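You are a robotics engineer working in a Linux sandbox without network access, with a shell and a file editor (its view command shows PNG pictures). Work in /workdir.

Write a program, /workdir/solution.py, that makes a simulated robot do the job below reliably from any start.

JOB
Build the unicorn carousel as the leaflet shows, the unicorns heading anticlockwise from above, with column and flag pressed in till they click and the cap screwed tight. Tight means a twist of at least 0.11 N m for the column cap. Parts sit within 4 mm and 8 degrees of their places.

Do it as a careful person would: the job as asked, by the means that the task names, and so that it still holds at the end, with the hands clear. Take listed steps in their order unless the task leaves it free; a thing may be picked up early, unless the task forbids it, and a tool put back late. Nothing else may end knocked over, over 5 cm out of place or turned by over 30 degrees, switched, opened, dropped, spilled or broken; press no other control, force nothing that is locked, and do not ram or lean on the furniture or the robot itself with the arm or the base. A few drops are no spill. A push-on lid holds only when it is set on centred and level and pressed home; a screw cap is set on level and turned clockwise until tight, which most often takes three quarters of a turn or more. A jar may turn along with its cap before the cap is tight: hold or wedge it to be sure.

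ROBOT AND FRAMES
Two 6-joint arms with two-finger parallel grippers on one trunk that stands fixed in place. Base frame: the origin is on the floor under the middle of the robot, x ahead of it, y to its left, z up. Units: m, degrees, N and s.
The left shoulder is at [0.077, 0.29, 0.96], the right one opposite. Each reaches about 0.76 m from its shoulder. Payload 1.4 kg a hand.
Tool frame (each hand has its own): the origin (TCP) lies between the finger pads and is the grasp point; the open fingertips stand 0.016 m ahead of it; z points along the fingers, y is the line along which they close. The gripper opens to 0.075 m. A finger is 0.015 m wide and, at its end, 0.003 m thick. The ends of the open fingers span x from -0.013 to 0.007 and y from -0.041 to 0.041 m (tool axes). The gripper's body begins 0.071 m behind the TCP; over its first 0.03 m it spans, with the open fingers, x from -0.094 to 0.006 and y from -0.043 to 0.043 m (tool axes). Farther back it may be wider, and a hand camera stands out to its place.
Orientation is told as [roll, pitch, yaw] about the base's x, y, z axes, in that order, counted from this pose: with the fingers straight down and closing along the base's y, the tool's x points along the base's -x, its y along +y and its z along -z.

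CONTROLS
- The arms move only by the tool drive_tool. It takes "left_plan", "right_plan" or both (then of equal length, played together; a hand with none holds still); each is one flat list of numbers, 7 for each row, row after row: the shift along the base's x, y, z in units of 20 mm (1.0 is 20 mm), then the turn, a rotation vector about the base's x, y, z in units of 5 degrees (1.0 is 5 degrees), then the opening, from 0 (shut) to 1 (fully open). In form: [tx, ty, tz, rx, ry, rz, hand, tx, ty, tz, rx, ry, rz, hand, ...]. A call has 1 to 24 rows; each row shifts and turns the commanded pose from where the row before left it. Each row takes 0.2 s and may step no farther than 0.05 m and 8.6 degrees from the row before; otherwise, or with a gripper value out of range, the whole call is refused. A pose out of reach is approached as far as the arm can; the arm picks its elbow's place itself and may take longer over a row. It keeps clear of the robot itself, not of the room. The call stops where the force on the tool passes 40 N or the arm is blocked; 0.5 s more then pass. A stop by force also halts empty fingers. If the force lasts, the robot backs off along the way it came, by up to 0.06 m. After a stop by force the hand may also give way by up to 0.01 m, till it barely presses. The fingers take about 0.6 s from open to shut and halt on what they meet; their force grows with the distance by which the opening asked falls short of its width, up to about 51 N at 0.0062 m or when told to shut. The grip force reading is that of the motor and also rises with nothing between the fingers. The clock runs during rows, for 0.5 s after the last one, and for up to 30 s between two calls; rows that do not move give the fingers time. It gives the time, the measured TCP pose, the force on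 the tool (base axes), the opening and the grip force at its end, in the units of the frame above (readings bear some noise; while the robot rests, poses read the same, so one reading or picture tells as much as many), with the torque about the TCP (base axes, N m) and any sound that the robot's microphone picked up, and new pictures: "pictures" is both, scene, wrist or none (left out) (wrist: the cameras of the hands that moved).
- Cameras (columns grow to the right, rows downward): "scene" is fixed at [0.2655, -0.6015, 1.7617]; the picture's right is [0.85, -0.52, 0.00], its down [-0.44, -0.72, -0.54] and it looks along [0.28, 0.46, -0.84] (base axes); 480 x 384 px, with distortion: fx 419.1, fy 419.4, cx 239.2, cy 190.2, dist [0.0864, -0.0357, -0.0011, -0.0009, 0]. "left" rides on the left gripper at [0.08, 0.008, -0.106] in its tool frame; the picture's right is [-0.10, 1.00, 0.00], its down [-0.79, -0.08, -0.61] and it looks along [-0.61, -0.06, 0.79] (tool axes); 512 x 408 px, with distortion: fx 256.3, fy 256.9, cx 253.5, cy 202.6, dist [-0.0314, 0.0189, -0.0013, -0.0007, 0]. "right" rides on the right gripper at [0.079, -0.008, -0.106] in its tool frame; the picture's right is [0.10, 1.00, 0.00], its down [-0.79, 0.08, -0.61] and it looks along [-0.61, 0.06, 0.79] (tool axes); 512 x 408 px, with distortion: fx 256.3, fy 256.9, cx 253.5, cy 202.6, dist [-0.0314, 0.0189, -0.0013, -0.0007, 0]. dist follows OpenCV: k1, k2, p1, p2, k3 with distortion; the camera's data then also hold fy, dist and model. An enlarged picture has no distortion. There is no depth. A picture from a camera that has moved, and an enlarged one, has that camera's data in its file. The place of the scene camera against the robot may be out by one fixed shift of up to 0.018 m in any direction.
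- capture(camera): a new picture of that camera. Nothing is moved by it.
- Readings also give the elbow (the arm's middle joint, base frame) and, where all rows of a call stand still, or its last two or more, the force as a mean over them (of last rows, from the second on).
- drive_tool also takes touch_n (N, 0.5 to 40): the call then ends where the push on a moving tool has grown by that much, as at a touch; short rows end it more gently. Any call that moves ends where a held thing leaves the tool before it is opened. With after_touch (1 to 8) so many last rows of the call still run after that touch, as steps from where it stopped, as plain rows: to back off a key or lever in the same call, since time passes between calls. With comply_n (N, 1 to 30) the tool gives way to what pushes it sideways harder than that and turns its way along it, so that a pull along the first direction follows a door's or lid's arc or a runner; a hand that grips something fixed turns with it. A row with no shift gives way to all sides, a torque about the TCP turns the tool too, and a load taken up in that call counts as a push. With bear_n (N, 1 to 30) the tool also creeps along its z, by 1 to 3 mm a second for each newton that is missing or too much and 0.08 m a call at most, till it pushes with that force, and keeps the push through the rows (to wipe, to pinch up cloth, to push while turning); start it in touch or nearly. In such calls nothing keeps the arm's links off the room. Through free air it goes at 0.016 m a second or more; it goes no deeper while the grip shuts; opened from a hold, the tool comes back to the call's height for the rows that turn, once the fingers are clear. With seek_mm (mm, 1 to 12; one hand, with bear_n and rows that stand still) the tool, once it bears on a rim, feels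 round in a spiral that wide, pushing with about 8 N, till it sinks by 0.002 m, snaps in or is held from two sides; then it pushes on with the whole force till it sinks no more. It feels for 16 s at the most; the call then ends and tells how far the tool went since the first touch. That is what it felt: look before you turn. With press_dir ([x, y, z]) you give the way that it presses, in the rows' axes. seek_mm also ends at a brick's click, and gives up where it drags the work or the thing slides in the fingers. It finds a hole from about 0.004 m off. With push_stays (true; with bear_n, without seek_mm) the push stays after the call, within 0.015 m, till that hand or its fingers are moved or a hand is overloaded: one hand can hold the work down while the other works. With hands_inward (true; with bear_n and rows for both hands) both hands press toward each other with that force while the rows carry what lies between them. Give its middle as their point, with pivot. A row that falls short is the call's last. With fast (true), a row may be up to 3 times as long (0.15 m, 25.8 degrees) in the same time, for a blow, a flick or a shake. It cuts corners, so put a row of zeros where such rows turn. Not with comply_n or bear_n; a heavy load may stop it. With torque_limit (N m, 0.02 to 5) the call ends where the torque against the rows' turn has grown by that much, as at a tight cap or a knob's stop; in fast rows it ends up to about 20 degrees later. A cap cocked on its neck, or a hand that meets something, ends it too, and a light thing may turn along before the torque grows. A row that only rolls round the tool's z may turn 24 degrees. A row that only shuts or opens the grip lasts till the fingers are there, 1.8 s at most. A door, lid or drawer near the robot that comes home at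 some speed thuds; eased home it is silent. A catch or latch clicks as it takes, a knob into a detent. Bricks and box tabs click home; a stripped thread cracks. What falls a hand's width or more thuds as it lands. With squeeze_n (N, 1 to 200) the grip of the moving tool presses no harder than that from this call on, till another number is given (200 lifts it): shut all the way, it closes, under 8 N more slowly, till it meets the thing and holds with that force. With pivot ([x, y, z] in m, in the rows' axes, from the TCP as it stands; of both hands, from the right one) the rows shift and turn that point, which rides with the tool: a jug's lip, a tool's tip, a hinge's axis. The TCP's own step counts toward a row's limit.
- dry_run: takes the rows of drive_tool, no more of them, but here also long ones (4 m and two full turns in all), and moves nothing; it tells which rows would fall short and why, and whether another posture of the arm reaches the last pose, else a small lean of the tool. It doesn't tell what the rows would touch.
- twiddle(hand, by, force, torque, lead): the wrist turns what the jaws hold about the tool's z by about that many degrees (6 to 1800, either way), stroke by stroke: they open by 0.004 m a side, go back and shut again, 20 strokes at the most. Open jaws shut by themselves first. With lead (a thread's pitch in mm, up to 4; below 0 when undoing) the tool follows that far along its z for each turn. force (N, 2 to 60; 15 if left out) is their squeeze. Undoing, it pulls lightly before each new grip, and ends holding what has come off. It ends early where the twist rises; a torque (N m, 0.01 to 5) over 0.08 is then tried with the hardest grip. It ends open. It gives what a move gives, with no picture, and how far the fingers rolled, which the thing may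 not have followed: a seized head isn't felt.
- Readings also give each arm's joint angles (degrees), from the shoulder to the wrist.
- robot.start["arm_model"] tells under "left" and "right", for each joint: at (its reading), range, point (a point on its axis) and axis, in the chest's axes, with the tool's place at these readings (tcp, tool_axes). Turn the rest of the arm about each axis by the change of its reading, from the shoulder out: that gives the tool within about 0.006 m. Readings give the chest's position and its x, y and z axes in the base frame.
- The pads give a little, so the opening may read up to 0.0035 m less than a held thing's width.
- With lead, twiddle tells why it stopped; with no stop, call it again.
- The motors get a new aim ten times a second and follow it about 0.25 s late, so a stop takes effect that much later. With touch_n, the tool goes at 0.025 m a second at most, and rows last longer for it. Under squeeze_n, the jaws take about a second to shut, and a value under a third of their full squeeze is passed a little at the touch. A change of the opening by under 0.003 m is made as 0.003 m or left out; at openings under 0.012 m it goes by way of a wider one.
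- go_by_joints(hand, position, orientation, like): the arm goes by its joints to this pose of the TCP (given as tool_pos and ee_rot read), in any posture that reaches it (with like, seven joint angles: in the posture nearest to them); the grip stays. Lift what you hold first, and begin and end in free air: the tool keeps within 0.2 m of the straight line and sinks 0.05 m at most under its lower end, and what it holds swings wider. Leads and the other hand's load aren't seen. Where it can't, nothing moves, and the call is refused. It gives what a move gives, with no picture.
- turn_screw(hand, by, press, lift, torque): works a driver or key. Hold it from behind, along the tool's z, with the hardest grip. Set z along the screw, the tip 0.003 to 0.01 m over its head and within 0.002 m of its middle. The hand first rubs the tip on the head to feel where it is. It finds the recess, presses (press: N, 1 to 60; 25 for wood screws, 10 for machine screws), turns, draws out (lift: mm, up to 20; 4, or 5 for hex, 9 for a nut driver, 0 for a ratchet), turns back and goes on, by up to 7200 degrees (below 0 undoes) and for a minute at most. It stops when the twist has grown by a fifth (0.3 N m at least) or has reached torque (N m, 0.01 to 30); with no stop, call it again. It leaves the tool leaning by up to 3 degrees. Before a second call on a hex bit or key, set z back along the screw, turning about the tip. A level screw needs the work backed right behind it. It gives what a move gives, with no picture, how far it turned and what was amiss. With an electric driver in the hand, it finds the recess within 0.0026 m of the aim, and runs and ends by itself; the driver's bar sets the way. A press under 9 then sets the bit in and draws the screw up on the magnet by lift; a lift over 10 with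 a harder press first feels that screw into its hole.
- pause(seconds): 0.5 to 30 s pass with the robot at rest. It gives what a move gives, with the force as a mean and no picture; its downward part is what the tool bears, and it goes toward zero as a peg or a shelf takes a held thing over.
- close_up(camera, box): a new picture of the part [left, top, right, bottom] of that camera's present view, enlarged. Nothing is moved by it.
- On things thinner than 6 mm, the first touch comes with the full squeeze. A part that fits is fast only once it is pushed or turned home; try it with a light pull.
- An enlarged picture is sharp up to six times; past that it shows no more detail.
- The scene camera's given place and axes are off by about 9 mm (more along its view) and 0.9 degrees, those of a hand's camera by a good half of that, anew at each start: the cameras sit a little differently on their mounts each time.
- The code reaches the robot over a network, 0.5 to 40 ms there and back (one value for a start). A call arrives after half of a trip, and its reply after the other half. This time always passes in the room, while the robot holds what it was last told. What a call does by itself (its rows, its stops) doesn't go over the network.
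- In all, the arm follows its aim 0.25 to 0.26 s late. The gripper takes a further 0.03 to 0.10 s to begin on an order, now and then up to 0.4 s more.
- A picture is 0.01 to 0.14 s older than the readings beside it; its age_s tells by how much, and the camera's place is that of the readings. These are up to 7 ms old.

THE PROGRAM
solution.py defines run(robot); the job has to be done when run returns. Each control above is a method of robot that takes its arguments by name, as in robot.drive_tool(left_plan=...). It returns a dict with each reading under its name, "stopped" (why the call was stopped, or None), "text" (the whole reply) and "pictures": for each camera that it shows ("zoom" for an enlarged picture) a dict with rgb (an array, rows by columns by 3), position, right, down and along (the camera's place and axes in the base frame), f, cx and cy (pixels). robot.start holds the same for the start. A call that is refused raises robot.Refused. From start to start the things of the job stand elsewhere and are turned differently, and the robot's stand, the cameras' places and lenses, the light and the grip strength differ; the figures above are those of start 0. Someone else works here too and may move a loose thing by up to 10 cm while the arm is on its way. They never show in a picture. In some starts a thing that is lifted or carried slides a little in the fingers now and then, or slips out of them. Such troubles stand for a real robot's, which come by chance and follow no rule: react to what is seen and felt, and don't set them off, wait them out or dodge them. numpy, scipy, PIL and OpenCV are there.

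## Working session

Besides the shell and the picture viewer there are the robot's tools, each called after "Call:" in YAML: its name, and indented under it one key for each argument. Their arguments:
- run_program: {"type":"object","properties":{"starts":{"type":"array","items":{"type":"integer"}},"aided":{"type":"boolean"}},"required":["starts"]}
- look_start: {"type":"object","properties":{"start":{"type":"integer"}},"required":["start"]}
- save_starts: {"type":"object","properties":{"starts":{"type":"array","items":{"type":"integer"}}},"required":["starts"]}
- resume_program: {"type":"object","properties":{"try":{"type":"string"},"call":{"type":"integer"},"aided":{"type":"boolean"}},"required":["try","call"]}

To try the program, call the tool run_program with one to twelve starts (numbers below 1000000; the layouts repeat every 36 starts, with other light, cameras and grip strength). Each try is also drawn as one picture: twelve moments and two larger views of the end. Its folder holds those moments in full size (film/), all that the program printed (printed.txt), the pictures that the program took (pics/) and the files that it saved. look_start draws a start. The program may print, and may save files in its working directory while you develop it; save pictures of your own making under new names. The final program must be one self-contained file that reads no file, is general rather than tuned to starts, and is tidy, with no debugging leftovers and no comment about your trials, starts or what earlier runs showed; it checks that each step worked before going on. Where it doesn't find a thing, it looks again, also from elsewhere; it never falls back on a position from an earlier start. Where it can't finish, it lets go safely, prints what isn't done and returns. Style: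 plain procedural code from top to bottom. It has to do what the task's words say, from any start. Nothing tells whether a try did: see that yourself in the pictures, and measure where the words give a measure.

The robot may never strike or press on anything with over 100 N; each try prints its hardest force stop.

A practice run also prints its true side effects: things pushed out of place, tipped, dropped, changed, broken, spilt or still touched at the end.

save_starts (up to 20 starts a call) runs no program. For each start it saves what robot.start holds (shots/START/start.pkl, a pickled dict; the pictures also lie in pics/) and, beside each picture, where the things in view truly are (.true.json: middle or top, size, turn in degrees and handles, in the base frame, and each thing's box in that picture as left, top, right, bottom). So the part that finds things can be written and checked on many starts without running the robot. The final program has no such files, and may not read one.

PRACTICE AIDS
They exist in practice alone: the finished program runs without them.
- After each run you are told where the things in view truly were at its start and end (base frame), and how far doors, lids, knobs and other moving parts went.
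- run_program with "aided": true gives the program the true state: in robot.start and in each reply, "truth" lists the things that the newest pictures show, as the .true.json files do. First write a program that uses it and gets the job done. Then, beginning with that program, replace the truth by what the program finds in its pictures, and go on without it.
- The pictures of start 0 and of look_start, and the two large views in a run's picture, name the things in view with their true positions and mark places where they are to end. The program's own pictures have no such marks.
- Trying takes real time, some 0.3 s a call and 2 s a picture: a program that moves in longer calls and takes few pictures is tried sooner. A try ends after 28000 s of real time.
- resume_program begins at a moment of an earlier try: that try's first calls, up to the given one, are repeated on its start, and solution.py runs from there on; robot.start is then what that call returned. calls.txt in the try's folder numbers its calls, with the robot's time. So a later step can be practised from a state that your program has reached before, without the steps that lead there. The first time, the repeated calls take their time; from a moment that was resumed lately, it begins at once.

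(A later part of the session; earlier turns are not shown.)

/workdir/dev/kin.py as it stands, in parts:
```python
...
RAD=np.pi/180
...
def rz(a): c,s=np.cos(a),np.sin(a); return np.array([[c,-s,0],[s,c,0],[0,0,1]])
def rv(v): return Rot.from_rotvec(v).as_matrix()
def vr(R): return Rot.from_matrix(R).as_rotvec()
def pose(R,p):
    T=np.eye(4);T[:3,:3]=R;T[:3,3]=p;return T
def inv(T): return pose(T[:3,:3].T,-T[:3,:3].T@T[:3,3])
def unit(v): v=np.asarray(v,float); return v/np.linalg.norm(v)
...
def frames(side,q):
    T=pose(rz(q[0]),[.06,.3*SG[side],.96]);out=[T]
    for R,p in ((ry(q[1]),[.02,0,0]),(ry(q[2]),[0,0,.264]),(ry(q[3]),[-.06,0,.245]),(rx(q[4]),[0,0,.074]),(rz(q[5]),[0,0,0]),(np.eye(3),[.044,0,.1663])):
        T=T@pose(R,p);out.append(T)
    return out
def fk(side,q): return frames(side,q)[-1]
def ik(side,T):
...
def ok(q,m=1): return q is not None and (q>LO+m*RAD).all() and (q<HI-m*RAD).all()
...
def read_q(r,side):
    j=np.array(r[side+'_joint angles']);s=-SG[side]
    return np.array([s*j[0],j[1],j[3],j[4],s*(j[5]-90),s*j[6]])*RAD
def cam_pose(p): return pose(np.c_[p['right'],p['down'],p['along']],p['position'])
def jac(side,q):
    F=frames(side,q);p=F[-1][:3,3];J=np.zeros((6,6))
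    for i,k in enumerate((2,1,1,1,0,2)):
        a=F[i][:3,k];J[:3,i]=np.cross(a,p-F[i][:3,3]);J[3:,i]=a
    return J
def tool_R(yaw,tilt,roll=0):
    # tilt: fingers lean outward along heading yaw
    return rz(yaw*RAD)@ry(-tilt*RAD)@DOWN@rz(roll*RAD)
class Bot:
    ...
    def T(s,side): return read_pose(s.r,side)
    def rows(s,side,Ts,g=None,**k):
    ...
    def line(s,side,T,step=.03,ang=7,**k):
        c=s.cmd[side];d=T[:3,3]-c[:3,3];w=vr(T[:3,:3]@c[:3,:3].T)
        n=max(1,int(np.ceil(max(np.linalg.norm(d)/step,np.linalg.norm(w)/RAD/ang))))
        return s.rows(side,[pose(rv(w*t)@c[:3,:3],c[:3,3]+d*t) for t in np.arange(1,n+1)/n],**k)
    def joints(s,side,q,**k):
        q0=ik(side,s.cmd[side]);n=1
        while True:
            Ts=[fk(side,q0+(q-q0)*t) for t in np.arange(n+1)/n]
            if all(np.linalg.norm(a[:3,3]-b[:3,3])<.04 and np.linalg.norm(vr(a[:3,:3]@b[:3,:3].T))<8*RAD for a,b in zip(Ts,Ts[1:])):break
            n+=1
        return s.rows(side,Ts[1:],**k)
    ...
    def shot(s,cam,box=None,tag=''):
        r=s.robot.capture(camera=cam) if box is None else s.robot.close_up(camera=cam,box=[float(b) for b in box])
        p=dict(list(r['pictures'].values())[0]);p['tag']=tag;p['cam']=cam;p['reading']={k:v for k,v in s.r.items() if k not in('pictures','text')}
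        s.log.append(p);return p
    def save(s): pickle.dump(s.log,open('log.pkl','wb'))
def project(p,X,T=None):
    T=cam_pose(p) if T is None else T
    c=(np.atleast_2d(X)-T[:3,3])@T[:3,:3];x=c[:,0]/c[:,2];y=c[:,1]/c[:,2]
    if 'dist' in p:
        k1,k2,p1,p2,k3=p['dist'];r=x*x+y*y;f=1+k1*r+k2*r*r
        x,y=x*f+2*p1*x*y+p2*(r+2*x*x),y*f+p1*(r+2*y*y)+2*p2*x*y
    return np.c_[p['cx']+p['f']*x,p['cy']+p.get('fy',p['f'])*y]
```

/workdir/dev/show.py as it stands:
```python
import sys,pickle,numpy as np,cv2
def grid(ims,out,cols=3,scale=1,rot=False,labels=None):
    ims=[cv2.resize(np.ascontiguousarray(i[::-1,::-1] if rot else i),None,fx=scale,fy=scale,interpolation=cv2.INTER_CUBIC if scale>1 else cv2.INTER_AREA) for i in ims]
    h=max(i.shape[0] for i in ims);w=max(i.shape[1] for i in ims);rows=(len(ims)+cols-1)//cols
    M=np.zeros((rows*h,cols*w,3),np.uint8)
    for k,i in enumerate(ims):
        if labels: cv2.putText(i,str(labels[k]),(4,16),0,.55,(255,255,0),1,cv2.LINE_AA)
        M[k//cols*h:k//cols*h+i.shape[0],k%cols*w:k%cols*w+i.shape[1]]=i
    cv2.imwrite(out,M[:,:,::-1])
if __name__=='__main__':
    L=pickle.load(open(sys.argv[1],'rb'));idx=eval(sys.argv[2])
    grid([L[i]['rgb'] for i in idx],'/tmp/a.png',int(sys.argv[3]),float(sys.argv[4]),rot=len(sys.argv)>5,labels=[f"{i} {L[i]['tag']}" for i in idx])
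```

Call:
run_program:
  starts: [4,3]

```text
start 4: the program crashed; ended at 40 s after 27 calls; force stops 0; side effects: none; picture: runs/005_start4/film.png
truly, at the start (base frame, m): carousel base middle [0.495, 0.124, 0.763], turned -85.0 degrees; bearing disc middle [0.742, -0.152, 0.745], turned -168.0 degrees; carousel deck middle [0.525, -0.244, 0.764], turned -93.0 degrees; carousel pole middle [0.414, -0.118, 0.811], turned -93.0 degrees; long straw middle [0.359, 0.144, 0.76], turned -171.0 degrees; foam unicorn middle [0.394, 0.5, 0.779], turned 180.0 degrees; carousel pole middle [0.412, -0.168, 0.811], turned -93.0 degrees; short straw middle [0.636, -0.035, 0.749], turned 151.0 degrees; foam unicorn middle [0.394, 0.45, 0.779], turned -180.0 degrees; carousel pole middle [0.409, -0.218, 0.811], turned -93.0 degrees; long straw middle [0.586, 0.057, 0.76], turned 111.0 degrees; foam unicorn middle [0.394, 0.4, 0.779], turned -180.0 degrees; carousel pole middle [0.407, -0.268, 0.811], turned -93.0 degrees; short straw middle [0.337, -0.349, 0.749], turned -16.0 degrees; foam unicorn middle [0.394, 0.35, 0.779], turned -180.0 degrees; striped canopy middle [0.573, 0.363, 0.777], turned -76.0 degrees
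truly, at the end (base frame, m): carousel base middle [0.495, 0.124, 0.763], turned -85.0 degrees; bearing disc middle [0.742, -0.152, 0.745], turned -168.0 degrees; carousel deck middle [0.525, -0.244, 0.764], turned -93.0 degrees; carousel pole middle [0.414, -0.118, 0.811], turned -93.0 degrees; long straw middle [0.359, 0.144, 0.76], turned -171.0 degrees; foam unicorn middle [0.394, 0.5, 0.779], turned 180.0 degrees; carousel pole middle [0.412, -0.168, 0.811], turned -93.0 degrees; short straw middle [0.636, -0.035, 0.749], turned 151.0 degrees; foam unicorn middle [0.394, 0.45, 0.779], turned -180.0 degrees; carousel pole middle [0.409, -0.218, 0.811], turned -93.0 degrees; long straw middle [0.586, 0.057, 0.76], turned 111.0 degrees; foam unicorn middle [0.394, 0.4, 0.779], turned -180.0 degrees; carousel pole middle [0.407, -0.268, 0.811], turned -93.0 degrees; foam unicorn middle [0.394, 0.35, 0.779], turned -180.0 degrees; striped canopy middle [0.573, 0.363, 0.777], turned -76.0 degrees; roof crown middle [0.623, 0.178, 0.752], turned -58.0 degrees
none mean [ 1.13 -0.49 -1.47] sd [2.41 2.29 3.49] | q mean [-0.04  0.17  0.17 -0.4   0.18 -0.16] sd [0.44 1.12 1.   1.06 1.4  1.19]
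2->0.3 x12 mean [-2.5  -0.46 -4.64] sd [1.25 0.85 1.7 ] | q mean [ 0.04  0.36  0.38  0.17 -0.09 -0.03] sd [0.13 0.44 0.35 0.36 0.36 0.29]
Traceback (most recent call last):
  File "solution.py", line 20, in run
    trial('3->0.3 x22',alt(np.linspace(3,.3,22)))
    ~~~~~^^^^^^^^^^^^^^^^^^^^^^^^^^^^^^^^^^^^^^^^
  File "solution.py", line 14, in trial
    if len(amps): B.rows(s,[fk(s,q+D*a) for a in amps]+[T])
                  ~~~~~~^^^^^^^^^^^^^^^^^^^^^^^^^^^^^^^^^^^
  File "/workdir/dev/kin.py", line 64, in rows
    s.r=s.robot.drive_tool(**{side+'_plan':[float(x) for x in plan]},**k)
        ~~~~~~~~~~~~~~~~~~^^^^^^^^^^^^^^^^^^^^^^^^^^^^^^^^^^^^^^^^^^^^^^^
Refused: row 2 steps farther than a row can; nothing moved

start 3: the program crashed; ended at 40 s after 27 calls; force stops 0; side effects: none; picture: runs/005_start3/film.png
truly, at the start (base frame, m): carousel base middle [0.374, -0.037, 0.763], turned -76.0 degrees; bearing disc middle [0.309, -0.551, 0.745], turned -172.0 degrees; carousel deck middle [0.487, -0.426, 0.764], turned 2.0 degrees; carousel pole middle [0.327, -0.277, 0.811], turned -90.0 degrees; long straw middle [0.274, -0.059, 0.76], turned 171.0 degrees; foam unicorn middle [0.326, 0.357, 0.779], turned 177.0 degrees; carousel pole middle [0.327, -0.327, 0.811], turned -90.0 degrees; short straw middle [0.326, -0.244, 0.758], turned -45.0 degrees; foam unicorn middle [0.323, 0.307, 0.779], turned 177.0 degrees; carousel pole middle [0.327, -0.377, 0.811], turned -90.0 degrees; foam unicorn middle [0.32, 0.257, 0.779], turned 177.0 degrees; carousel pole middle [0.327, -0.427, 0.811], turned -90.0 degrees; short straw middle [0.233, -0.171, 0.749], turned -19.0 degrees; foam unicorn middle [0.317, 0.207, 0.779], turned 177.0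 degrees; striped canopy middle [0.495, 0.37, 0.776], turned -32.0 degrees; roof crown middle [0.524, -0.05, 0.752], turned -165.0 degrees
truly, at the end (base frame, m): carousel base middle [0.374, -0.037, 0.763], turned -76.0 degrees; bearing disc middle [0.309, -0.551, 0.745], turned -172.0 degrees; carousel deck middle [0.487, -0.426, 0.764], turned 2.0 degrees; long straw middle [0.274, -0.059, 0.76], turned 171.0 degrees; foam unicorn middle [0.326, 0.357, 0.779], turned 177.0 degrees; foam unicorn middle [0.323, 0.307, 0.779], turned 177.0 degrees; foam unicorn middle [0.32, 0.257, 0.779], turned 177.0 degrees; carousel pole middle [0.327, -0.427, 0.811], turned -90.0 degrees; short straw middle [0.233, -0.171, 0.749], turned -19.0 degrees; foam unicorn middle [0.317, 0.207, 0.779], turned 177.0 degrees; striped canopy middle [0.495, 0.37, 0.776], turned -32.0 degrees; roof crown middle [0.524, -0.05, 0.752], turned -165.0 degrees; striped column middle [0.267, -0.24, 0.77], turned 130.0 degrees; column cap middle [0.494, 0.224, 0.76], turned 89.0 degrees; roof flag middle [0.227, 0.434, 0.745], turned -121.0 degrees; carousel first parts board middle [0.416, 0.251, 0.756], turned -93.0 degrees
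none mean [ 0.18 -1.11 -2.41] sd [3.34 2.14 3.44] | q mean [-0.09  0.03  0.52 -0.53  0.15 -0.08] sd [0.45 1.2  1.05 1.25 1.33 1.16]
2->0.3 x12 mean [-2.5  -0.91 -3.86] sd [1.36 1.01 2.56] | q mean [0.01 0.31 0.26 0.36 0.01 0.08] sd [0.13 0.49 0.29 0.54 0.23 0.29]
Traceback (most recent call last):
  File "solution.py", line 20, in run
    trial('3->0.3 x22',alt(np.linspace(3,.3,22)))
    ~~~~~^^^^^^^^^^^^^^^^^^^^^^^^^^^^^^^^^^^^^^^^
  File "solution.py", line 14, in trial
    if len(amps): B.rows(s,[fk(s,q+D*a) for a in amps]+[T])
                  ~~~~~~^^^^^^^^^^^^^^^^^^^^^^^^^^^^^^^^^^^
  File "/workdir/dev/kin.py", line 64, in rows
    s.r=s.robot.drive_tool(**{side+'_plan':[float(x) for x in plan]},**k)
        ~~~~~~~~~~~~~~~~~~^^^^^^^^^^^^^^^^^^^^^^^^^^^^^^^^^^^^^^^^^^^^^^^
Refused: row 2 steps farther than a row can; nothing moved
```

```bash
cd /workdir; ls runs; python3 -c "import matplotlib; print(matplotlib.__version__)"; pip list 2>/dev/null | head -40; which gcc g++ cc
```

```text
002_start0
003_start0
004_start0
005_start3
005_start4Traceback (most recent call last):
  File "<string>", line 1, in <module>
    import matplotlib; print(matplotlib.__version__)
    ^^^^^^^^^^^^^^^^^
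ModuleNotFoundError: No module named 'matplotlib'
which: no gcc in (/usr/local/sbin:/usr/local/bin:/usr/sbin:/usr/bin:/sbin:/bin)
which: no g++ in (/usr/local/sbin:/usr/local/bin:/usr/sbin:/usr/bin:/sbin:/bin)
which: no cc in (/usr/local/sbin:/usr/local/bin:/usr/sbin:/usr/bin:/sbin:/bin)
```

```bash
cd /workdir && cat > solution.py <<'EOF'
import sys; sys.path.insert(0,'/workdir/dev')
from kin import *
def run(robot):
    B=Bot(robot);s='right';rng=np.random.default_rng(0)
    def qr(): return ik(s,B.T(s))
    out=[]
    for T0 in (pose(tool_R(25,30),[.42,-.15,.95]),pose(tool_R(25,70),[.6,-.05,1.0])):
        q0=ik(s,T0);data=[]
        B.joints(s,q0)
        for t in list(np.arange(0,3.01,.125))+list(np.arange(3,-3.01,-.125))+list(np.arange(-3,3.01,.125)):
            B.rows(s,[fk(s,q0+t*RAD)])
            data.append(np.r_[t,(qr()-q0)/RAD,jac(s,q0).T@np.r_[B.r[s+'_force'],B.r[s+'_moment']]])
        out.append(data)
    np.save('ramp.npy',out)
EOF
cat > dev/plot.py <<'EOF'
import numpy as np,cv2
COL=[(200,30,30),(30,140,30),(30,30,220),(200,120,0),(160,0,160),(0,150,150),(0,0,0)]
def plot(series,title='',w=420,h=320,line=True):
    im=np.full((h,w,3),255,np.uint8)
    X=np.concatenate([np.ravel(s[0]) for s in series]);Y=np.concatenate([np.ravel(s[1]) for s in series])
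    x0,x1,y0,y1=X.min(),X.max()+1e-9,Y.min(),Y.max()+1e-9
    f=lambda x,y:(int(45+(x-x0)/(x1-x0)*(w-55)),int(h-22-(y-y0)/(y1-y0)*(h-45)))
    for t in np.linspace(0,1,5):
        y=y0+t*(y1-y0);x=x0+t*(x1-x0)
        cv2.line(im,f(x0,y),f(x1,y),(225,225,225));cv2.putText(im,'%.2f'%y,(0,f(x0,y)[1]+4),0,.38,(0,0,0),1,cv2.LINE_AA)
        cv2.line(im,f(x,y0),f(x,y1),(225,225,225));cv2.putText(im,'%.2f'%x,(f(x,y0)[0]-20,h-6),0,.38,(0,0,0),1,cv2.LINE_AA)
    for k,s in enumerate(series):
        P=[f(x,y) for x,y in zip(s[0],s[1])]
        if line: cv2.polylines(im,[np.array(P)],False,COL[k%7],1,cv2.LINE_AA)
        for p in P: cv2.circle(im,p,2,COL[k%7],-1)
    cv2.putText(im,title,(50,14),0,.5,(0,0,0),1,cv2.LINE_AA)
    return im
EOF
```

```text
(no output)
```

Call:
run_program:
  starts: [4]

```text
start 4: the program ran to its end; ended at 183 s after 248 calls; force stops 0; side effects: none; picture: runs/006_start4/film.png
truly, at the start (base frame, m): carousel base middle [0.495, 0.124, 0.763], turned -85.0 degrees; bearing disc middle [0.742, -0.152, 0.745], turned -168.0 degrees; carousel deck middle [0.525, -0.244, 0.764], turned -93.0 degrees; carousel pole middle [0.414, -0.118, 0.811], turned -93.0 degrees; long straw middle [0.359, 0.144, 0.76], turned -171.0 degrees; foam unicorn middle [0.394, 0.5, 0.779], turned 180.0 degrees; carousel pole middle [0.412, -0.168, 0.811], turned -93.0 degrees; short straw middle [0.636, -0.035, 0.749], turned 151.0 degrees; foam unicorn middle [0.394, 0.45, 0.779], turned -180.0 degrees; carousel pole middle [0.409, -0.218, 0.811], turned -93.0 degrees; long straw middle [0.586, 0.057, 0.76], turned 111.0 degrees; foam unicorn middle [0.394, 0.4, 0.779], turned -180.0 degrees; carousel pole middle [0.407,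 -0.268, 0.811], turned -93.0 degrees; short straw middle [0.337, -0.349, 0.749], turned -16.0 degrees; foam unicorn middle [0.394, 0.35, 0.779], turned -180.0 degrees; striped canopy middle [0.573, 0.363, 0.777], turned -76.0 degrees
truly, at the end (base frame, m): carousel base middle [0.495, 0.124, 0.763], turned -85.0 degrees; bearing disc middle [0.742, -0.152, 0.745], turned -168.0 degrees; carousel deck middle [0.525, -0.244, 0.764], turned -93.0 degrees; carousel pole middle [0.414, -0.118, 0.811], turned -93.0 degrees; long straw middle [0.359, 0.144, 0.76], turned -171.0 degrees; foam unicorn middle [0.394, 0.5, 0.779], turned 180.0 degrees; carousel pole middle [0.412, -0.168, 0.811], turned -93.0 degrees; short straw middle [0.636, -0.035, 0.749], turned 151.0 degrees; foam unicorn middle [0.394, 0.45, 0.779], turned -180.0 degrees; carousel pole middle [0.409, -0.218, 0.811], turned -93.0 degrees; long straw middle [0.586, 0.057, 0.76], turned 111.0 degrees; foam unicorn middle [0.394, 0.4, 0.779], turned -180.0 degrees; carousel pole middle [0.407, -0.268, 0.811], turned -93.0 degrees; foam unicorn middle [0.394, 0.35, 0.779], turned -180.0 degrees; striped canopy middle [0.573, 0.363, 0.777], turned -76.0 degrees; roof crown middle [0.623, 0.178, 0.752], turned -58.0 degrees
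```

```bash
cd /workdir/dev && python3 - <<'EOF'
from plot import *; from show import grid
import glob
A=np.load(sorted(glob.glob('../runs/*/ramp.npy'))[-1])
ims=[plot([(d[:,0],d[:,1+j]) for d in A],'q%d vs cmd'%(j+1)) for j in range(6)]
ims+=[plot([(d[:,0]-d[:,1+j],d[:,7+j]) for d in A],'tau%d vs err'%(j+1),line=False) for j in range(6)]
grid(ims,'/tmp/a.png',4)
EOF
```

```text
(no output)
```

View /tmp/a.png

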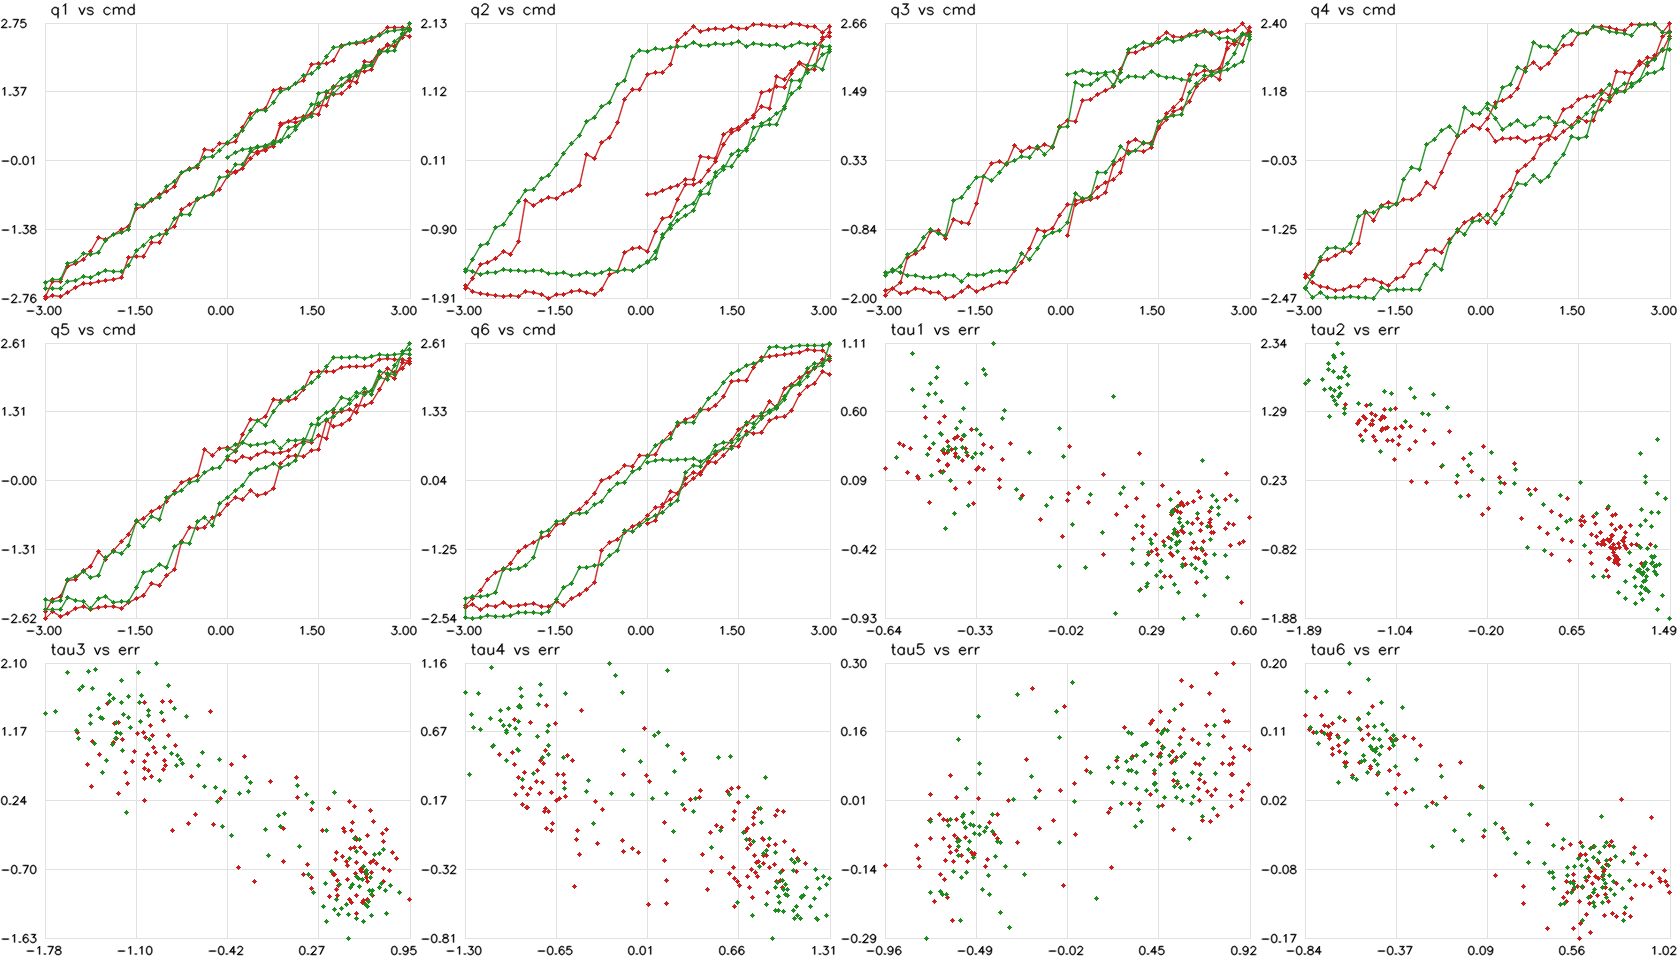

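```bash
cd /workdir
cat > solution.py <<'EOF'
import sys; sys.path.insert(0,'/workdir/dev')
from kin import *
def run(robot):
    B=Bot(robot);s='right';rng=np.random.default_rng(1)
    tgt=np.array([t['centre'] for t in robot.start['truth'] if t['name']=='carousel deck'][0])
    def snap(tag):
        P=B.shot(s,tag=tag+'w') if False else None
        C=B.T(s)@B.mount[s]
        p=dict(robot.start['pictures'][s]);u=project(p,tgt,C)[0];d=np.linalg.norm(tgt-C[:3,3])
        w=256*.15/d*1.25+50
        x0=np.clip(u[0]-w/2,0,512-w);y0=np.clip(u[1]-w*.4,0,408-w*.8)
        B.shot(s,[x0,y0,x0+w,y0+w*.8],tag)['qcmd']=ik(s,B.cmd[s])
    def safe(q):
        F=frames(s,q);T=F[-1]
        pts=np.array([[0,0,.016,1],[.1,0,-.1,1],[-.1,.05,-.07,1],[-.1,-.05,-.07,1]])@T.T
        return pts[:,2].min()>.9 and pts[:,0].max()<.66 and pts[:,1].max()<-.05
    n=0;first=None
    while n<60:
        R=tool_R(rng.uniform(-130,130),rng.uniform(-35,55),rng.uniform(-25,25))
        C=pose(R,[0,0,0])@B.mount[s]
        d=C[:3,:3]@unit([rng.uniform(-.15,.15),rng.uniform(-.45,-.3),1])
        if d[2]>-.45: continue
        q=ik(s,pose(R,tgt-d*rng.uniform(.26,.42)-C[:3,3]))
        if not ok(q,4) or not safe(q): continue
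        q0=ik(s,B.cmd[s])
        if n and not all(safe(q0+(q-q0)*t) for t in np.linspace(0,1,8)): continue
        B.joints(s,q);B.rows(s,[B.cmd[s]]*2);snap('rand');n+=1
        if first is None and abs(q[5])<.5 and abs(q[4])<.3: first=q
    print(first/RAD)
    B.rows(s,[B.cmd[s]]);B.joints(s,first)
    for t in list(np.arange(0,2.1,.5))+list(np.arange(2,-2.1,-.25))+list(np.arange(-2,2.1,.25)):
        B.rows(s,[fk(s,first+t*RAD*np.array([.7,1,-1,1,1,1]))]);snap('ramp')
    B.save()
EOF
```

```text
(no output)
```

Call:
run_program:
  starts: [4,3]
  aided: true

```text
start 4: the program ran to its end; ended at 226 s after 260 calls; force stops 0; side effects: none; picture: runs/007_start4/film.png
truly, at the start (base frame, m): carousel base middle [0.495, 0.124, 0.763], turned -85.0 degrees; bearing disc middle [0.742, -0.152, 0.745], turned -168.0 degrees; carousel deck middle [0.525, -0.244, 0.764], turned -93.0 degrees; carousel pole middle [0.414, -0.118, 0.811], turned -93.0 degrees; long straw middle [0.359, 0.144, 0.76], turned -171.0 degrees; foam unicorn middle [0.394, 0.5, 0.779], turned 180.0 degrees; carousel pole middle [0.412, -0.168, 0.811], turned -93.0 degrees; short straw middle [0.636, -0.035, 0.749], turned 151.0 degrees; foam unicorn middle [0.394, 0.45, 0.779], turned -180.0 degrees; carousel pole middle [0.409, -0.218, 0.811], turned -93.0 degrees; long straw middle [0.586, 0.057, 0.76], turned 111.0 degrees; foam unicorn middle [0.394, 0.4, 0.779], turned -180.0 degrees; carousel pole middle [0.407, -0.268, 0.811], turned -93.0 degrees; short straw middle [0.337, -0.349, 0.749], turned -16.0 degrees; foam unicorn middle [0.394, 0.35, 0.779], turned -180.0 degrees; striped canopy middle [0.573, 0.363, 0.777], turned -76.0 degrees
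truly, at the end (base frame, m): carousel base middle [0.495, 0.124, 0.763], turned -85.0 degrees; bearing disc middle [0.742, -0.152, 0.745], turned -168.0 degrees; carousel deck middle [0.525, -0.244, 0.764], turned -93.0 degrees; carousel pole middle [0.414, -0.118, 0.811], turned -93.0 degrees; long straw middle [0.359, 0.144, 0.76], turned -171.0 degrees; foam unicorn middle [0.394, 0.5, 0.779], turned 180.0 degrees; carousel pole middle [0.412, -0.168, 0.811], turned -93.0 degrees; short straw middle [0.636, -0.035, 0.749], turned 151.0 degrees; foam unicorn middle [0.394, 0.45, 0.779], turned -180.0 degrees; carousel pole middle [0.409, -0.218, 0.811], turned -93.0 degrees; long straw middle [0.586, 0.057, 0.76], turned 111.0 degrees; foam unicorn middle [0.394, 0.4, 0.779], turned -180.0 degrees; carousel pole middle [0.407, -0.268, 0.811], turned -93.0 degrees; foam unicorn middle [0.394, 0.35, 0.779], turned -180.0 degrees; striped canopy middle [0.573, 0.363, 0.777], turned -76.0 degrees; roof crown middle [0.623, 0.178, 0.752], turned -58.0 degrees
[ 5.3954 13.4587 77.3534 74.1512 -2.0056 -7.4733]

start 3: the program ran to its end; ended at 227 s after 261 calls; force stops 0; side effects: none; picture: runs/007_start3/film.png
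truly, at the start (base frame, m): carousel base middle [0.374, -0.037, 0.763], turned -76.0 degrees; bearing disc middle [0.309, -0.551, 0.745], turned -172.0 degrees; carousel deck middle [0.487, -0.426, 0.764], turned 2.0 degrees; carousel pole middle [0.327, -0.277, 0.811], turned -90.0 degrees; long straw middle [0.274, -0.059, 0.76], turned 171.0 degrees; foam unicorn middle [0.326, 0.357, 0.779], turned 177.0 degrees; carousel pole middle [0.327, -0.327, 0.811], turned -90.0 degrees; short straw middle [0.326, -0.244, 0.758], turned -45.0 degrees; foam unicorn middle [0.323, 0.307, 0.779], turned 177.0 degrees; carousel pole middle [0.327, -0.377, 0.811], turned -90.0 degrees; foam unicorn middle [0.32, 0.257, 0.779], turned 177.0 degrees; carousel pole middle [0.327, -0.427, 0.811], turned -90.0 degrees; short straw middle [0.233, -0.171, 0.749], turned -19.0 degrees; foam unicorn middle [0.317, 0.207, 0.779], turned 177.0 degrees; striped canopy middle [0.495, 0.37, 0.776], turned -32.0 degrees; roof crown middle [0.524, -0.05, 0.752], turned -165.0 degrees
truly, at the end (base frame, m): carousel base middle [0.374, -0.037, 0.763], turned -76.0 degrees; bearing disc middle [0.309, -0.551, 0.745], turned -172.0 degrees; carousel deck middle [0.487, -0.426, 0.764], turned 2.0 degrees; carousel pole middle [0.327, -0.277, 0.811], turned -90.0 degrees; long straw middle [0.274, -0.059, 0.76], turned 171.0 degrees; foam unicorn middle [0.326, 0.357, 0.779], turned 177.0 degrees; carousel pole middle [0.327, -0.327, 0.811], turned -90.0 degrees; foam unicorn middle [0.323, 0.307, 0.779], turned 177.0 degrees; carousel pole middle [0.327, -0.377, 0.811], turned -90.0 degrees; foam unicorn middle [0.32, 0.257, 0.779], turned 177.0 degrees; carousel pole middle [0.327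, -0.427, 0.811], turned -90.0 degrees; short straw middle [0.233, -0.171, 0.749], turned -19.0 degrees; foam unicorn middle [0.317, 0.207, 0.779], turned 177.0 degrees; striped canopy middle [0.495, 0.37, 0.776], turned -32.0 degrees; roof crown middle [0.524, -0.05, 0.752], turned -165.0 degrees; striped column middle [0.267, -0.24, 0.77], turned 130.0 degrees
[-24.5129 -25.126  146.2023  16.0567  -4.5225   1.7511]
```

```bash
cd /workdir/dev && cat > fit.py <<'EOF'
from kin import *
import cv2
MM=1e-3
def lathe(profile, at=(0,0), faces=True):
    """profile rows: r, z (mm), and whether that rim is a visible edge; anticlockwise in the r-z plane."""
    p=np.array([(*q,1)[:3] for q in profile],float);p[:,:2]*=MM
    step=np.diff(p[:,:2],axis=0);normal=np.c_[step[:,1],-step[:,0]]/np.linalg.norm(step,axis=1)[:,None]
    out=np.r_[normal[:1],normal[1:]+normal[:-1],normal[-1:]];out/=np.linalg.norm(out,axis=1)[:,None]
    c=np.tile(np.array(at)*MM,(len(p),1))
    F=np.c_[c[1:],p[:-1,:2],p[1:,:2]]
    return dict(faces=F if faces else F[:0],rims=np.c_[c,p[:,:2],out][(p[:,2]>0)&(p[:,0]>0)],lines=np.zeros((0,9)))
def join(*shapes): return {k:np.concatenate([s[k] for s in shapes]) for k in shapes[0]}
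def hidden(faces,P,eye):
    d=eye-P;hit=np.zeros(len(P),bool)
    with np.errstate(all='ignore'):
        for cx,cy,r0,z0,r1,z1 in faces:
            x,y=P[:,0]-cx,P[:,1]-cy
            if abs(z1-z0)<1e-6:
                t=(z0-P[:,2])/d[:,2];r=np.hypot(x+t*d[:,0],y+t*d[:,1])
                hit|=(t>0)&(t<1)&((r-r0)*(r-r1)<0);continue
            k=(r1-r0)/(z1-z0);r=r0+k*(P[:,2]-z0);s=k*d[:,2]
            a=d[:,0]**2+d[:,1]**2-s*s;b=x*d[:,0]+y*d[:,1]-r*s;root=np.sqrt(b*b-a*(x*x+y*y-r*r))
            for t in ((-b-root)/a,(-b+root)/a):
                z=P[:,2]+t*d[:,2];hit|=(t>0)&(t<1)&((z-z0)*(z-z1)<0)
    return hit
def outline(shape,eye,gap):
    rows=[]
    for i,(cx,cy,r,z,nr,nz) in enumerate(shape['rims']):
        n=int(np.clip(2*np.pi*r/gap,12,120));a=np.arange(n)*2*np.pi/n;c,s=np.cos(a),np.sin(a)
        rows.append(np.c_[cx+r*c,cy+r*s,z+0*a,-s,c,0*a,nr*c,nr*s,nz+0*a,i+0*a])
    for i,(cx,cy,r0,z0,r1,z1) in enumerate(shape['faces']):
        if z1-z0<2*MM: continue
        rho=np.hypot(eye[0]-cx,eye[1]-cy);k=(r1-r0)/(z1-z0);c=(r0+k*(eye[2]-z0))/rho
        if abs(c)>.95: continue
        n=int(np.clip((z1-z0)/gap,2,40));t=(np.arange(n)+.5)/n;r=r0+t*(r1-r0)
        for a in np.arctan2(eye[1]-cy,eye[0]-cx)+np.array([1,-1])*np.arccos(c):
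            co,si=np.cos(a),np.sin(a)
            rows.append(np.c_[cx+r*co,cy+r*si,z0+t*(z1-z0),np.tile([k*co,k*si,1,co,si,-k,100+i],(n,1))])
    A=np.concatenate(rows);A=A[~hidden(shape['faces'],A[:,:3]+.25*MM*A[:,6:9],eye)]
    return A[:,:3],A[:,3:6],A[:,9].astype(int)
def xf(T,P): return P@T[:3,:3].T+T[:3,3]
def pix(pic,C,X):
    c=(np.atleast_2d(X)-C[:3,3])@C[:3,:3]
    return c[:,:2]/np.maximum(c[:,2:],1e-3)*pic['f']+[pic['cx'],pic['cy']]
def sample(im,u): return cv2.remap(im,u[...,0].astype(np.float32),u[...,1].astype(np.float32),cv2.INTER_LINEAR,borderMode=cv2.BORDER_REPLICATE)
def prep(pic):
    if 'im' not in pic: pic['im']=cv2.GaussianBlur(pic['rgb'].astype(np.float32),(0,0),.8)
    return pic['im']
def drawn(pic,C,shape,T,px=5):
    eye=xf(inv(T),C[:3,3]);P,D,ids=outline(shape,eye,px*np.linalg.norm(eye)/pic['f'])
    u=pix(pic,C,xf(T,P));t=pix(pic,C,xf(T,P+D*1e-4))-u;t/=np.linalg.norm(t,axis=1)[:,None]+1e-12
    h,w=pic['rgb'].shape[:2];keep=(u>3).all(1)&(u<[w-4,h-4]).all(1)
    return P[keep],u[keep],np.c_[-t[:,1],t[:,0]][keep],ids[keep]
def edges(pic,C,shape,T,reach):
    P,u,n,ids=drawn(pic,C,shape,T)
    s=np.arange(-reach-1,reach+1.01,.5);t=np.c_[n[:,1],-n[:,0]]
    prof=sum(sample(prep(pic),u[:,None]+s[None,:,None]*n[:,None]+k*t[:,None]) for k in (-1,0,1))/3
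    g=np.linalg.norm(prof[:,2:]-prof[:,:-2],axis=2);g=cv2.GaussianBlur(g,(5,1),1.);s=s[1:-1]
    a,b,c=g[:,:-2],g[:,1:-1],g[:,2:]
    peak=np.where((b>a)&(b>=c),b,0);top=np.argsort(-peak,1)[:,:3];take=lambda m:np.take_along_axis(m,top,1)
    at=s[1:-1][top]+.25*take(a-c)/np.minimum(take(a-2*b+c),-1e-6)
    power=take(peak);power[power<np.maximum(2.5,.2*power[:,:1])]=0
    return dict(P=P,n=n,at=at+np.sum(n*u,1)[:,None],power=power,pic=pic,ids=ids)
def misfit(cue,C,T):
    r=np.sum(cue['n']*pix(cue['pic'],C,xf(T,cue['P'])),1)[:,None]-cue['at']
    k=np.argmin(np.where(cue['power']>0,abs(r),1e3),1)[:,None]
    p=np.take_along_axis(cue['power'],k,1)[:,0]
    return np.where(p>0,np.take_along_axis(r,k,1)[:,0],50.),p
def skew(v): return np.array([[0,-v[2],v[1]],[v[2],0,-v[0]],[-v[1],v[0],0]])
def adjust(poses,free,cues,priors,scales):
    ix={k:slice(6*i,6*i+6) for i,k in enumerate(free)};N=6*len(free)
    for scale in scales:
        H=np.eye(N)*1e-3;g=np.zeros(N)
        for cam,part,cue in cues:
            C,T=poses[cam],poses[part];r,p=misfit(cue,C,T);X=xf(T,cue['P']);c=(X-C[:3,3])@C[:3,:3];n=cue['n']
            G=(np.c_[n,-np.sum(n*c[:,:2],1)/c[:,2]]*cue['pic']['f']/c[:,2:])@C[:3,:3].T
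            J=np.zeros((len(r),N))
            if part in ix: J[:,ix[part]]=np.c_[G,np.cross(X-T[:3,3],G)]
            if cam in ix: J[:,ix[cam]]=-np.c_[G,np.cross(X-C[:3,3],G)]
            w=np.minimum(p/12,1)/(1+(r/scale)**2)**2
            H+=J.T@(J*w[:,None]);g+=J.T@(w*r)
        for name,ref,T0,sig in priors:
            A=T0 if ref is None else poses[ref]@T0;T=poses[name];R=A[:3,:3].T
            r=np.r_[R@(T[:3,3]-A[:3,3]),R@vr(T[:3,:3]@A[:3,:3].T)]/sig
            J=np.zeros((6,N));B=np.kron(np.eye(2),R)
            if name in ix: J[:,ix[name]]=B
            if ref in ix: M=B.copy();M[:3,3:]=-R@skew(A[:3,3]-poses[ref][:3,3]);J[:,ix[ref]]=-M
            J/=np.array(sig)[:,None];H+=J.T@J;g+=J.T@r
        step=-np.linalg.solve(H,g)
        for k in free:
            d=step[ix[k]];poses[k]=pose(rv(d[3:])@poses[k][:3,:3],poses[k][:3,3]+d[:3])
    return H
def overlay(pic,C,items,z=2):
    im=cv2.resize(pic['rgb'],None,fx=z,fy=z,interpolation=cv2.INTER_CUBIC)
    for shape,T in items:
        P,u,n,_=drawn(pic,C,shape,T)
        for x in u: cv2.circle(im,tuple(np.round(((x+.5)*z-.5)*16).astype(int)),14,(255,255,0),-1,cv2.LINE_AA,4)
    return im
def deck(R=75,h=12,ro=25,ri=22.3,H=31,hr=3.7,pr=55,cr=4.5):
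    return join(lathe([(0,0),(R,0,0),(R,h),(ro,h),(ro,H),(ri,H),(ri,h,0),(cr,h),(cr,0,0)]),
      *[lathe([(hr+1,h,0),(hr,h)],(pr*np.cos(a),pr*np.sin(a)),False) for a in np.arange(4)*np.pi/2])
EOF
cat > cal1.py <<'EOF'
from fit import *
from show import grid
import sys
L=pickle.load(open('../runs/007_start4/log.pkl','rb'))
D=deck();T=pose(rz((-93+45)*RAD),[.525,-.244,.749])
grid([overlay(p,cam_pose(p),[(D,T)],1) for p in L[:12]],'/tmp/a.png',4,.9,labels=[np.round(read_q(p['reading'],'right')/RAD).astype(int) for p in L[:12]])
EOF
python3 cal1.py
```

```text
(no output)
```

View /tmp/a.png

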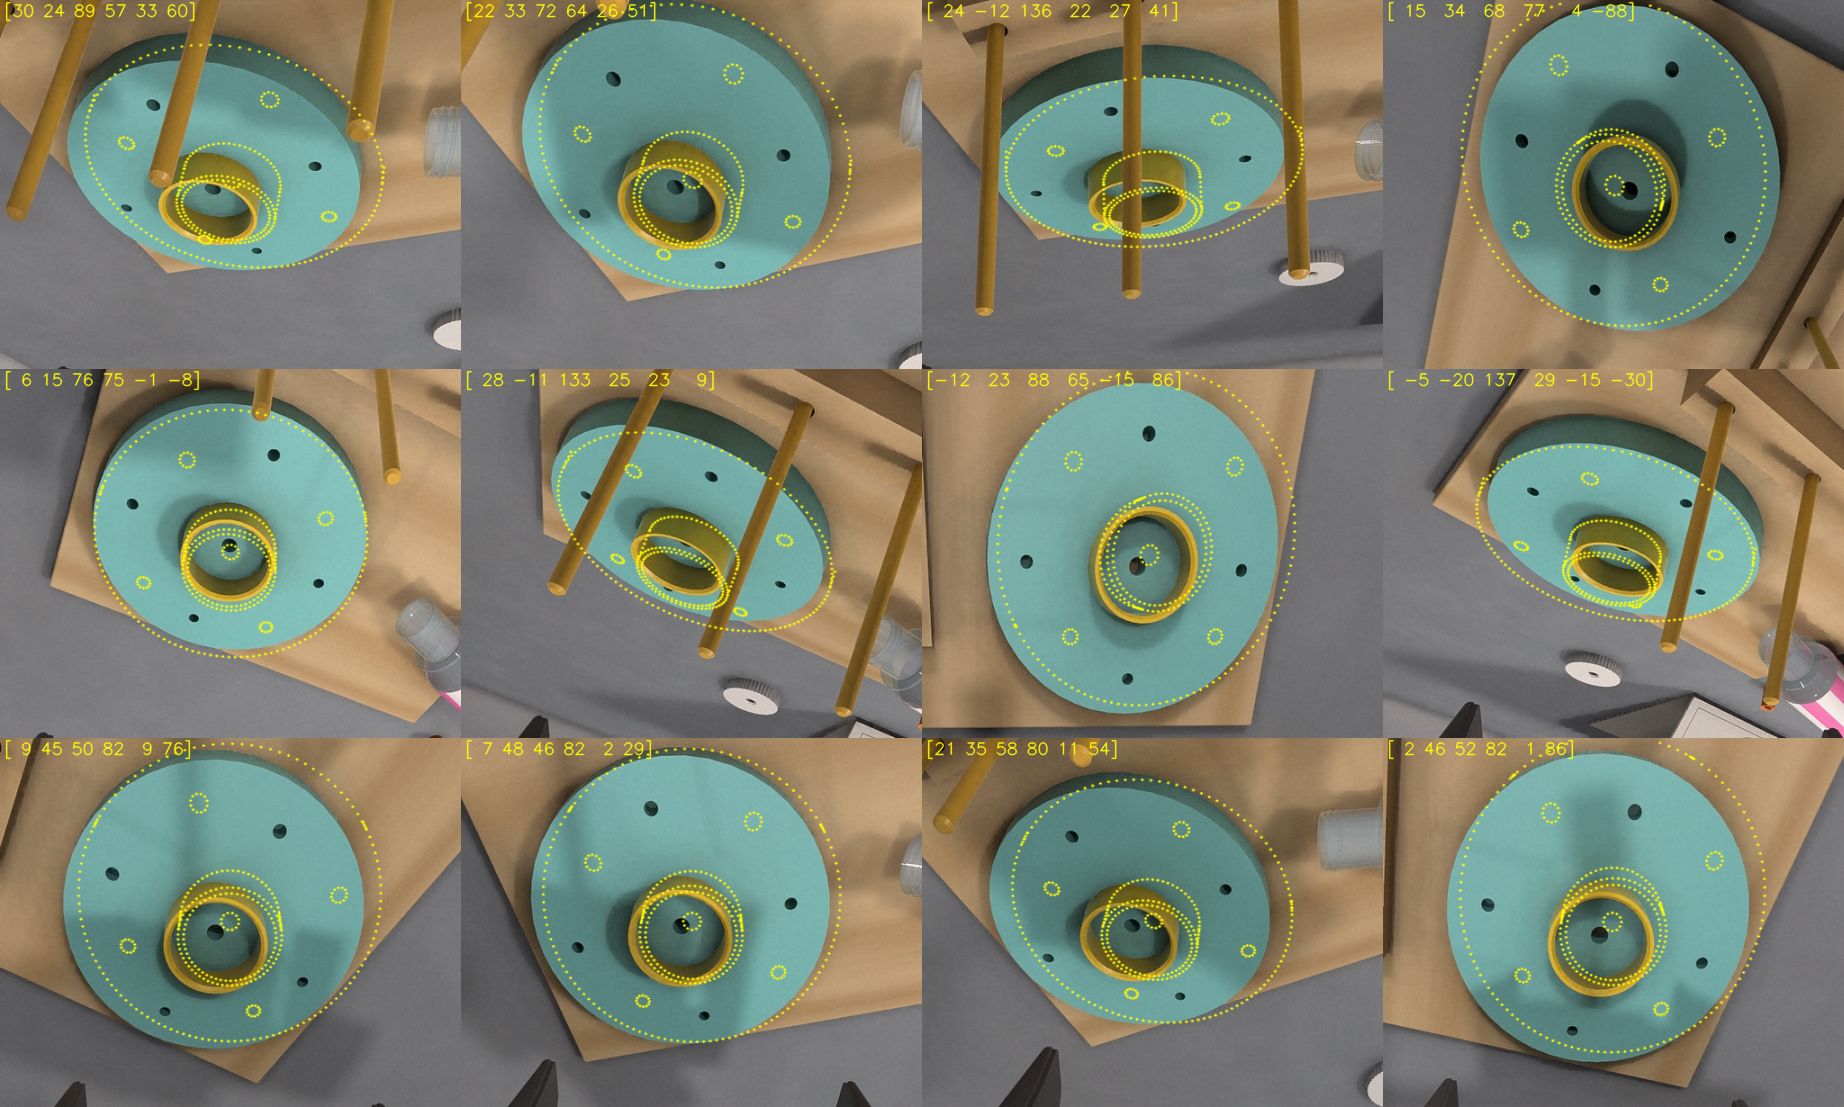

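```bash
cd /workdir/dev && cat >> fit.py <<'EOF'
def best_shift(pic,C,items,reach):
    if 'maps' not in pic:
        im=prep(pic);gx,gy=cv2.Sobel(im,-1,1,0,scale=.125),cv2.Sobel(im,-1,0,1,scale=.125)
        xx,xy,yy=(gx*gx).sum(2),(gx*gy).sum(2),(gy*gy).sum(2);total=xx+yy+25
        pic['maps']=[cv2.GaussianBlur((((xx*c*c+2*xy*c*s+yy*s*s)/total)**3).astype(np.float32),(0,0),1.2) for c,s in ((np.cos(a),np.sin(a)) for a in np.arange(12)*np.pi/12)]
    maps=[np.pad(m,reach) for m in pic['maps']];score=np.zeros((2*reach+1,)*2,np.float32);N=0
    for shape,T in items:
        _,u,n,_=drawn(pic,C,shape,T);N+=len(u)
        for (x,y),k in zip(np.round(u).astype(int),np.round(np.arctan2(n[:,1],n[:,0])*12/np.pi).astype(int)%12):
            score+=maps[k][y:y+2*reach+1,x:x+2*reach+1]
    y,x=np.unravel_index(score.argmax(),score.shape)
    return np.array([x,y])-reach,score.max()/max(N,1)
def slide(pic,C,X,shift):
    return C[:3,:3]@np.r_[shift,0]*xf(inv(C),X)[2]/pic['f']
def locate_cam(p,C,items,reach=45):
    poses={'c':C.copy(),**{i:T for i,(s,T) in enumerate(items)}}
    sh,sc=best_shift(p,C,items,reach);poses['c'][:3,3]-=slide(p,C,items[0][1][:3,3],sh)
    for r,scales in ((12,(8,6,4)),(8,(4,3,2)),(4,(2,1,.7)),(3,(.7,.7))):
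        cues=[('c',i,edges(p,poses['c'],s,T,r)) for i,(s,T) in enumerate(items)]
        H=adjust(poses,['c'],cues,[('c',None,C,[.02]*3+[.07]*3)],scales)
    r=np.concatenate([misfit(c,poses['c'],poses[i])[0] for _,i,c in cues])
    return poses['c'],H,np.mean(abs(r)<1),np.median(abs(r)),cues
EOF
cat > cal1.py <<'EOF'
from fit import *
from show import grid
from scipy.optimize import least_squares
L=pickle.load(open('../runs/007_start4/log.pkl','rb'))[:60]
T=pose(rz((-93)*RAD),[.525,-.244,.749])
par=dict(R=75,h=12,ro=25,ri=22.3,H=31,hr=3.3,pr=55,cr=4.)
for it in range(4):
    D=deck(**par);res=[locate_cam(p,cam_pose(p),[(D,T)]) for p in L]
    print(np.mean([r[2] for r in res]),np.min([r[2] for r in res]),np.mean([r[3] for r in res]))
    # per-rim (dr,dz) regress, poses marginalised
    ids=sorted({i for r in res for i in r[4][0][2]['ids'] if i<100});K=len(ids)
    Hs=np.zeros((2*K+1,2*K+1));gs=np.zeros(2*K+1)
    for p,(C,_,q,_,cues) in zip(L,res):
        if q<.5: continue
        cue=cues[0][2];r,pw=misfit(cue,C,T);X=xf(T,cue['P']);c=(X-C[:3,3])@C[:3,:3];n=cue['n']
        G=(np.c_[n,-np.sum(n*c[:,:2],1)/c[:,2]]*p['f']/c[:,2:])@C[:3,:3].T
        Jc=np.c_[G,np.cross(X-C[:3,3],G)];Js=np.zeros((len(r),2*K+1));Gl=G@T[:3,:3]
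        for k,i in enumerate(ids):
            m=cue['ids']==i;rim=D['rims'][i];rad=(cue['P'][m,:2]-rim[:2])/rim[2]
            Js[m,2*k]=np.sum(Gl[m,:2]*rad,1);Js[m,2*k+1]=Gl[m,2]
            if np.hypot(*rim[:2])>.01: Js[m,-1]=Gl[m,:2]@unit(rim[:2])
        w=np.sqrt(np.minimum(pw/12,1))/(1+(r/1.5)**2);Jc*=w[:,None];Js*=w[:,None];r=r*w
        Q=np.linalg.qr(Jc)[0];Js-=Q@(Q.T@Js);r=r-Q@(Q.T@r);Hs+=Js.T@Js;gs+=Js.T@r
    reg=np.ones(2*K+1)*1e4;k0=[k for k,i in enumerate(ids) if abs(D['rims'][i][2]-.075)<1e-6 and D['rims'][i][3]>0][0];reg[2*k0:2*k0+2]=1e16
    d=-np.linalg.solve(Hs+np.diag(reg),gs)*1e3
    for k,i in enumerate(ids): print(i,np.round(D['rims'][i][2:4]*1e3+d[2*k:2*k+2],2),end='; ')
    print('pr',par['pr']+d[-1])
    par['pr']+=d[-1];par['ro']+=d[4];par['ri']+=d[6];par['H']+=d[5];par['cr']+=d[8];par['hr']+=d[10]
grid([overlay(p,r[0],[(D,T)],1) for p,r in zip(L[:6],res)],'/tmp/a.png',3,1.2)
EOF
time python3 cal1.py
```

```text
0.6455232088949622 0.38509316770186336 0.6525654300467448
0 [75. 12.]; 1 [25.14 11.69]; 2 [25.15 30.47]; 3 [22.33 30.61]; 4 [ 4.15 12.18]; 5 [ 3.02 11.98]; 6 [ 2.92 12.27]; 7 [ 3.   12.14]; 8 [ 3.09 12.09]; pr 55.69485546165641
0.75623414131937 0.4192546583850932 0.4276274037183287
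0 [75. 12.]; 1 [25.27 11.78]; 2 [25.22 29.92]; 3 [22.34 30.31]; 4 [ 4.2  12.11]; 5 [ 3.   12.04]; 6 [ 2.96 12.09]; 7 [ 2.98 12.07]; 8 [ 3.02 12.  ]; pr 55.982599205205474
0.7768455467601528 0.6529411764705882 0.2718819959090062
0 [75. 12.]; 1 [25.32 11.83]; 2 [25.28 29.39]; 3 [22.34 29.87]; 4 [ 4.21 12.1 ]; 5 [ 3.01 12.04]; 6 [ 2.97 12.05]; 7 [ 2.99 12.05]; 8 [ 3.02 12.03]; pr 56.026910671547306
0.7918013446670531 0.6264705882352941 0.23350071108043494
0 [75. 12.]; 1 [25.34 11.85]; 2 [25.35 28.91]; 3 [22.33 29.24]; 4 [ 4.21 12.12]; 5 [ 3.01 12.04]; 6 [ 2.97 12.04]; 7 [ 3.   12.06]; 8 [ 3.03 12.05]; pr 56.03337498748428
real	0m7.811s
user	0m6.705s
sys	0m1.275s
```

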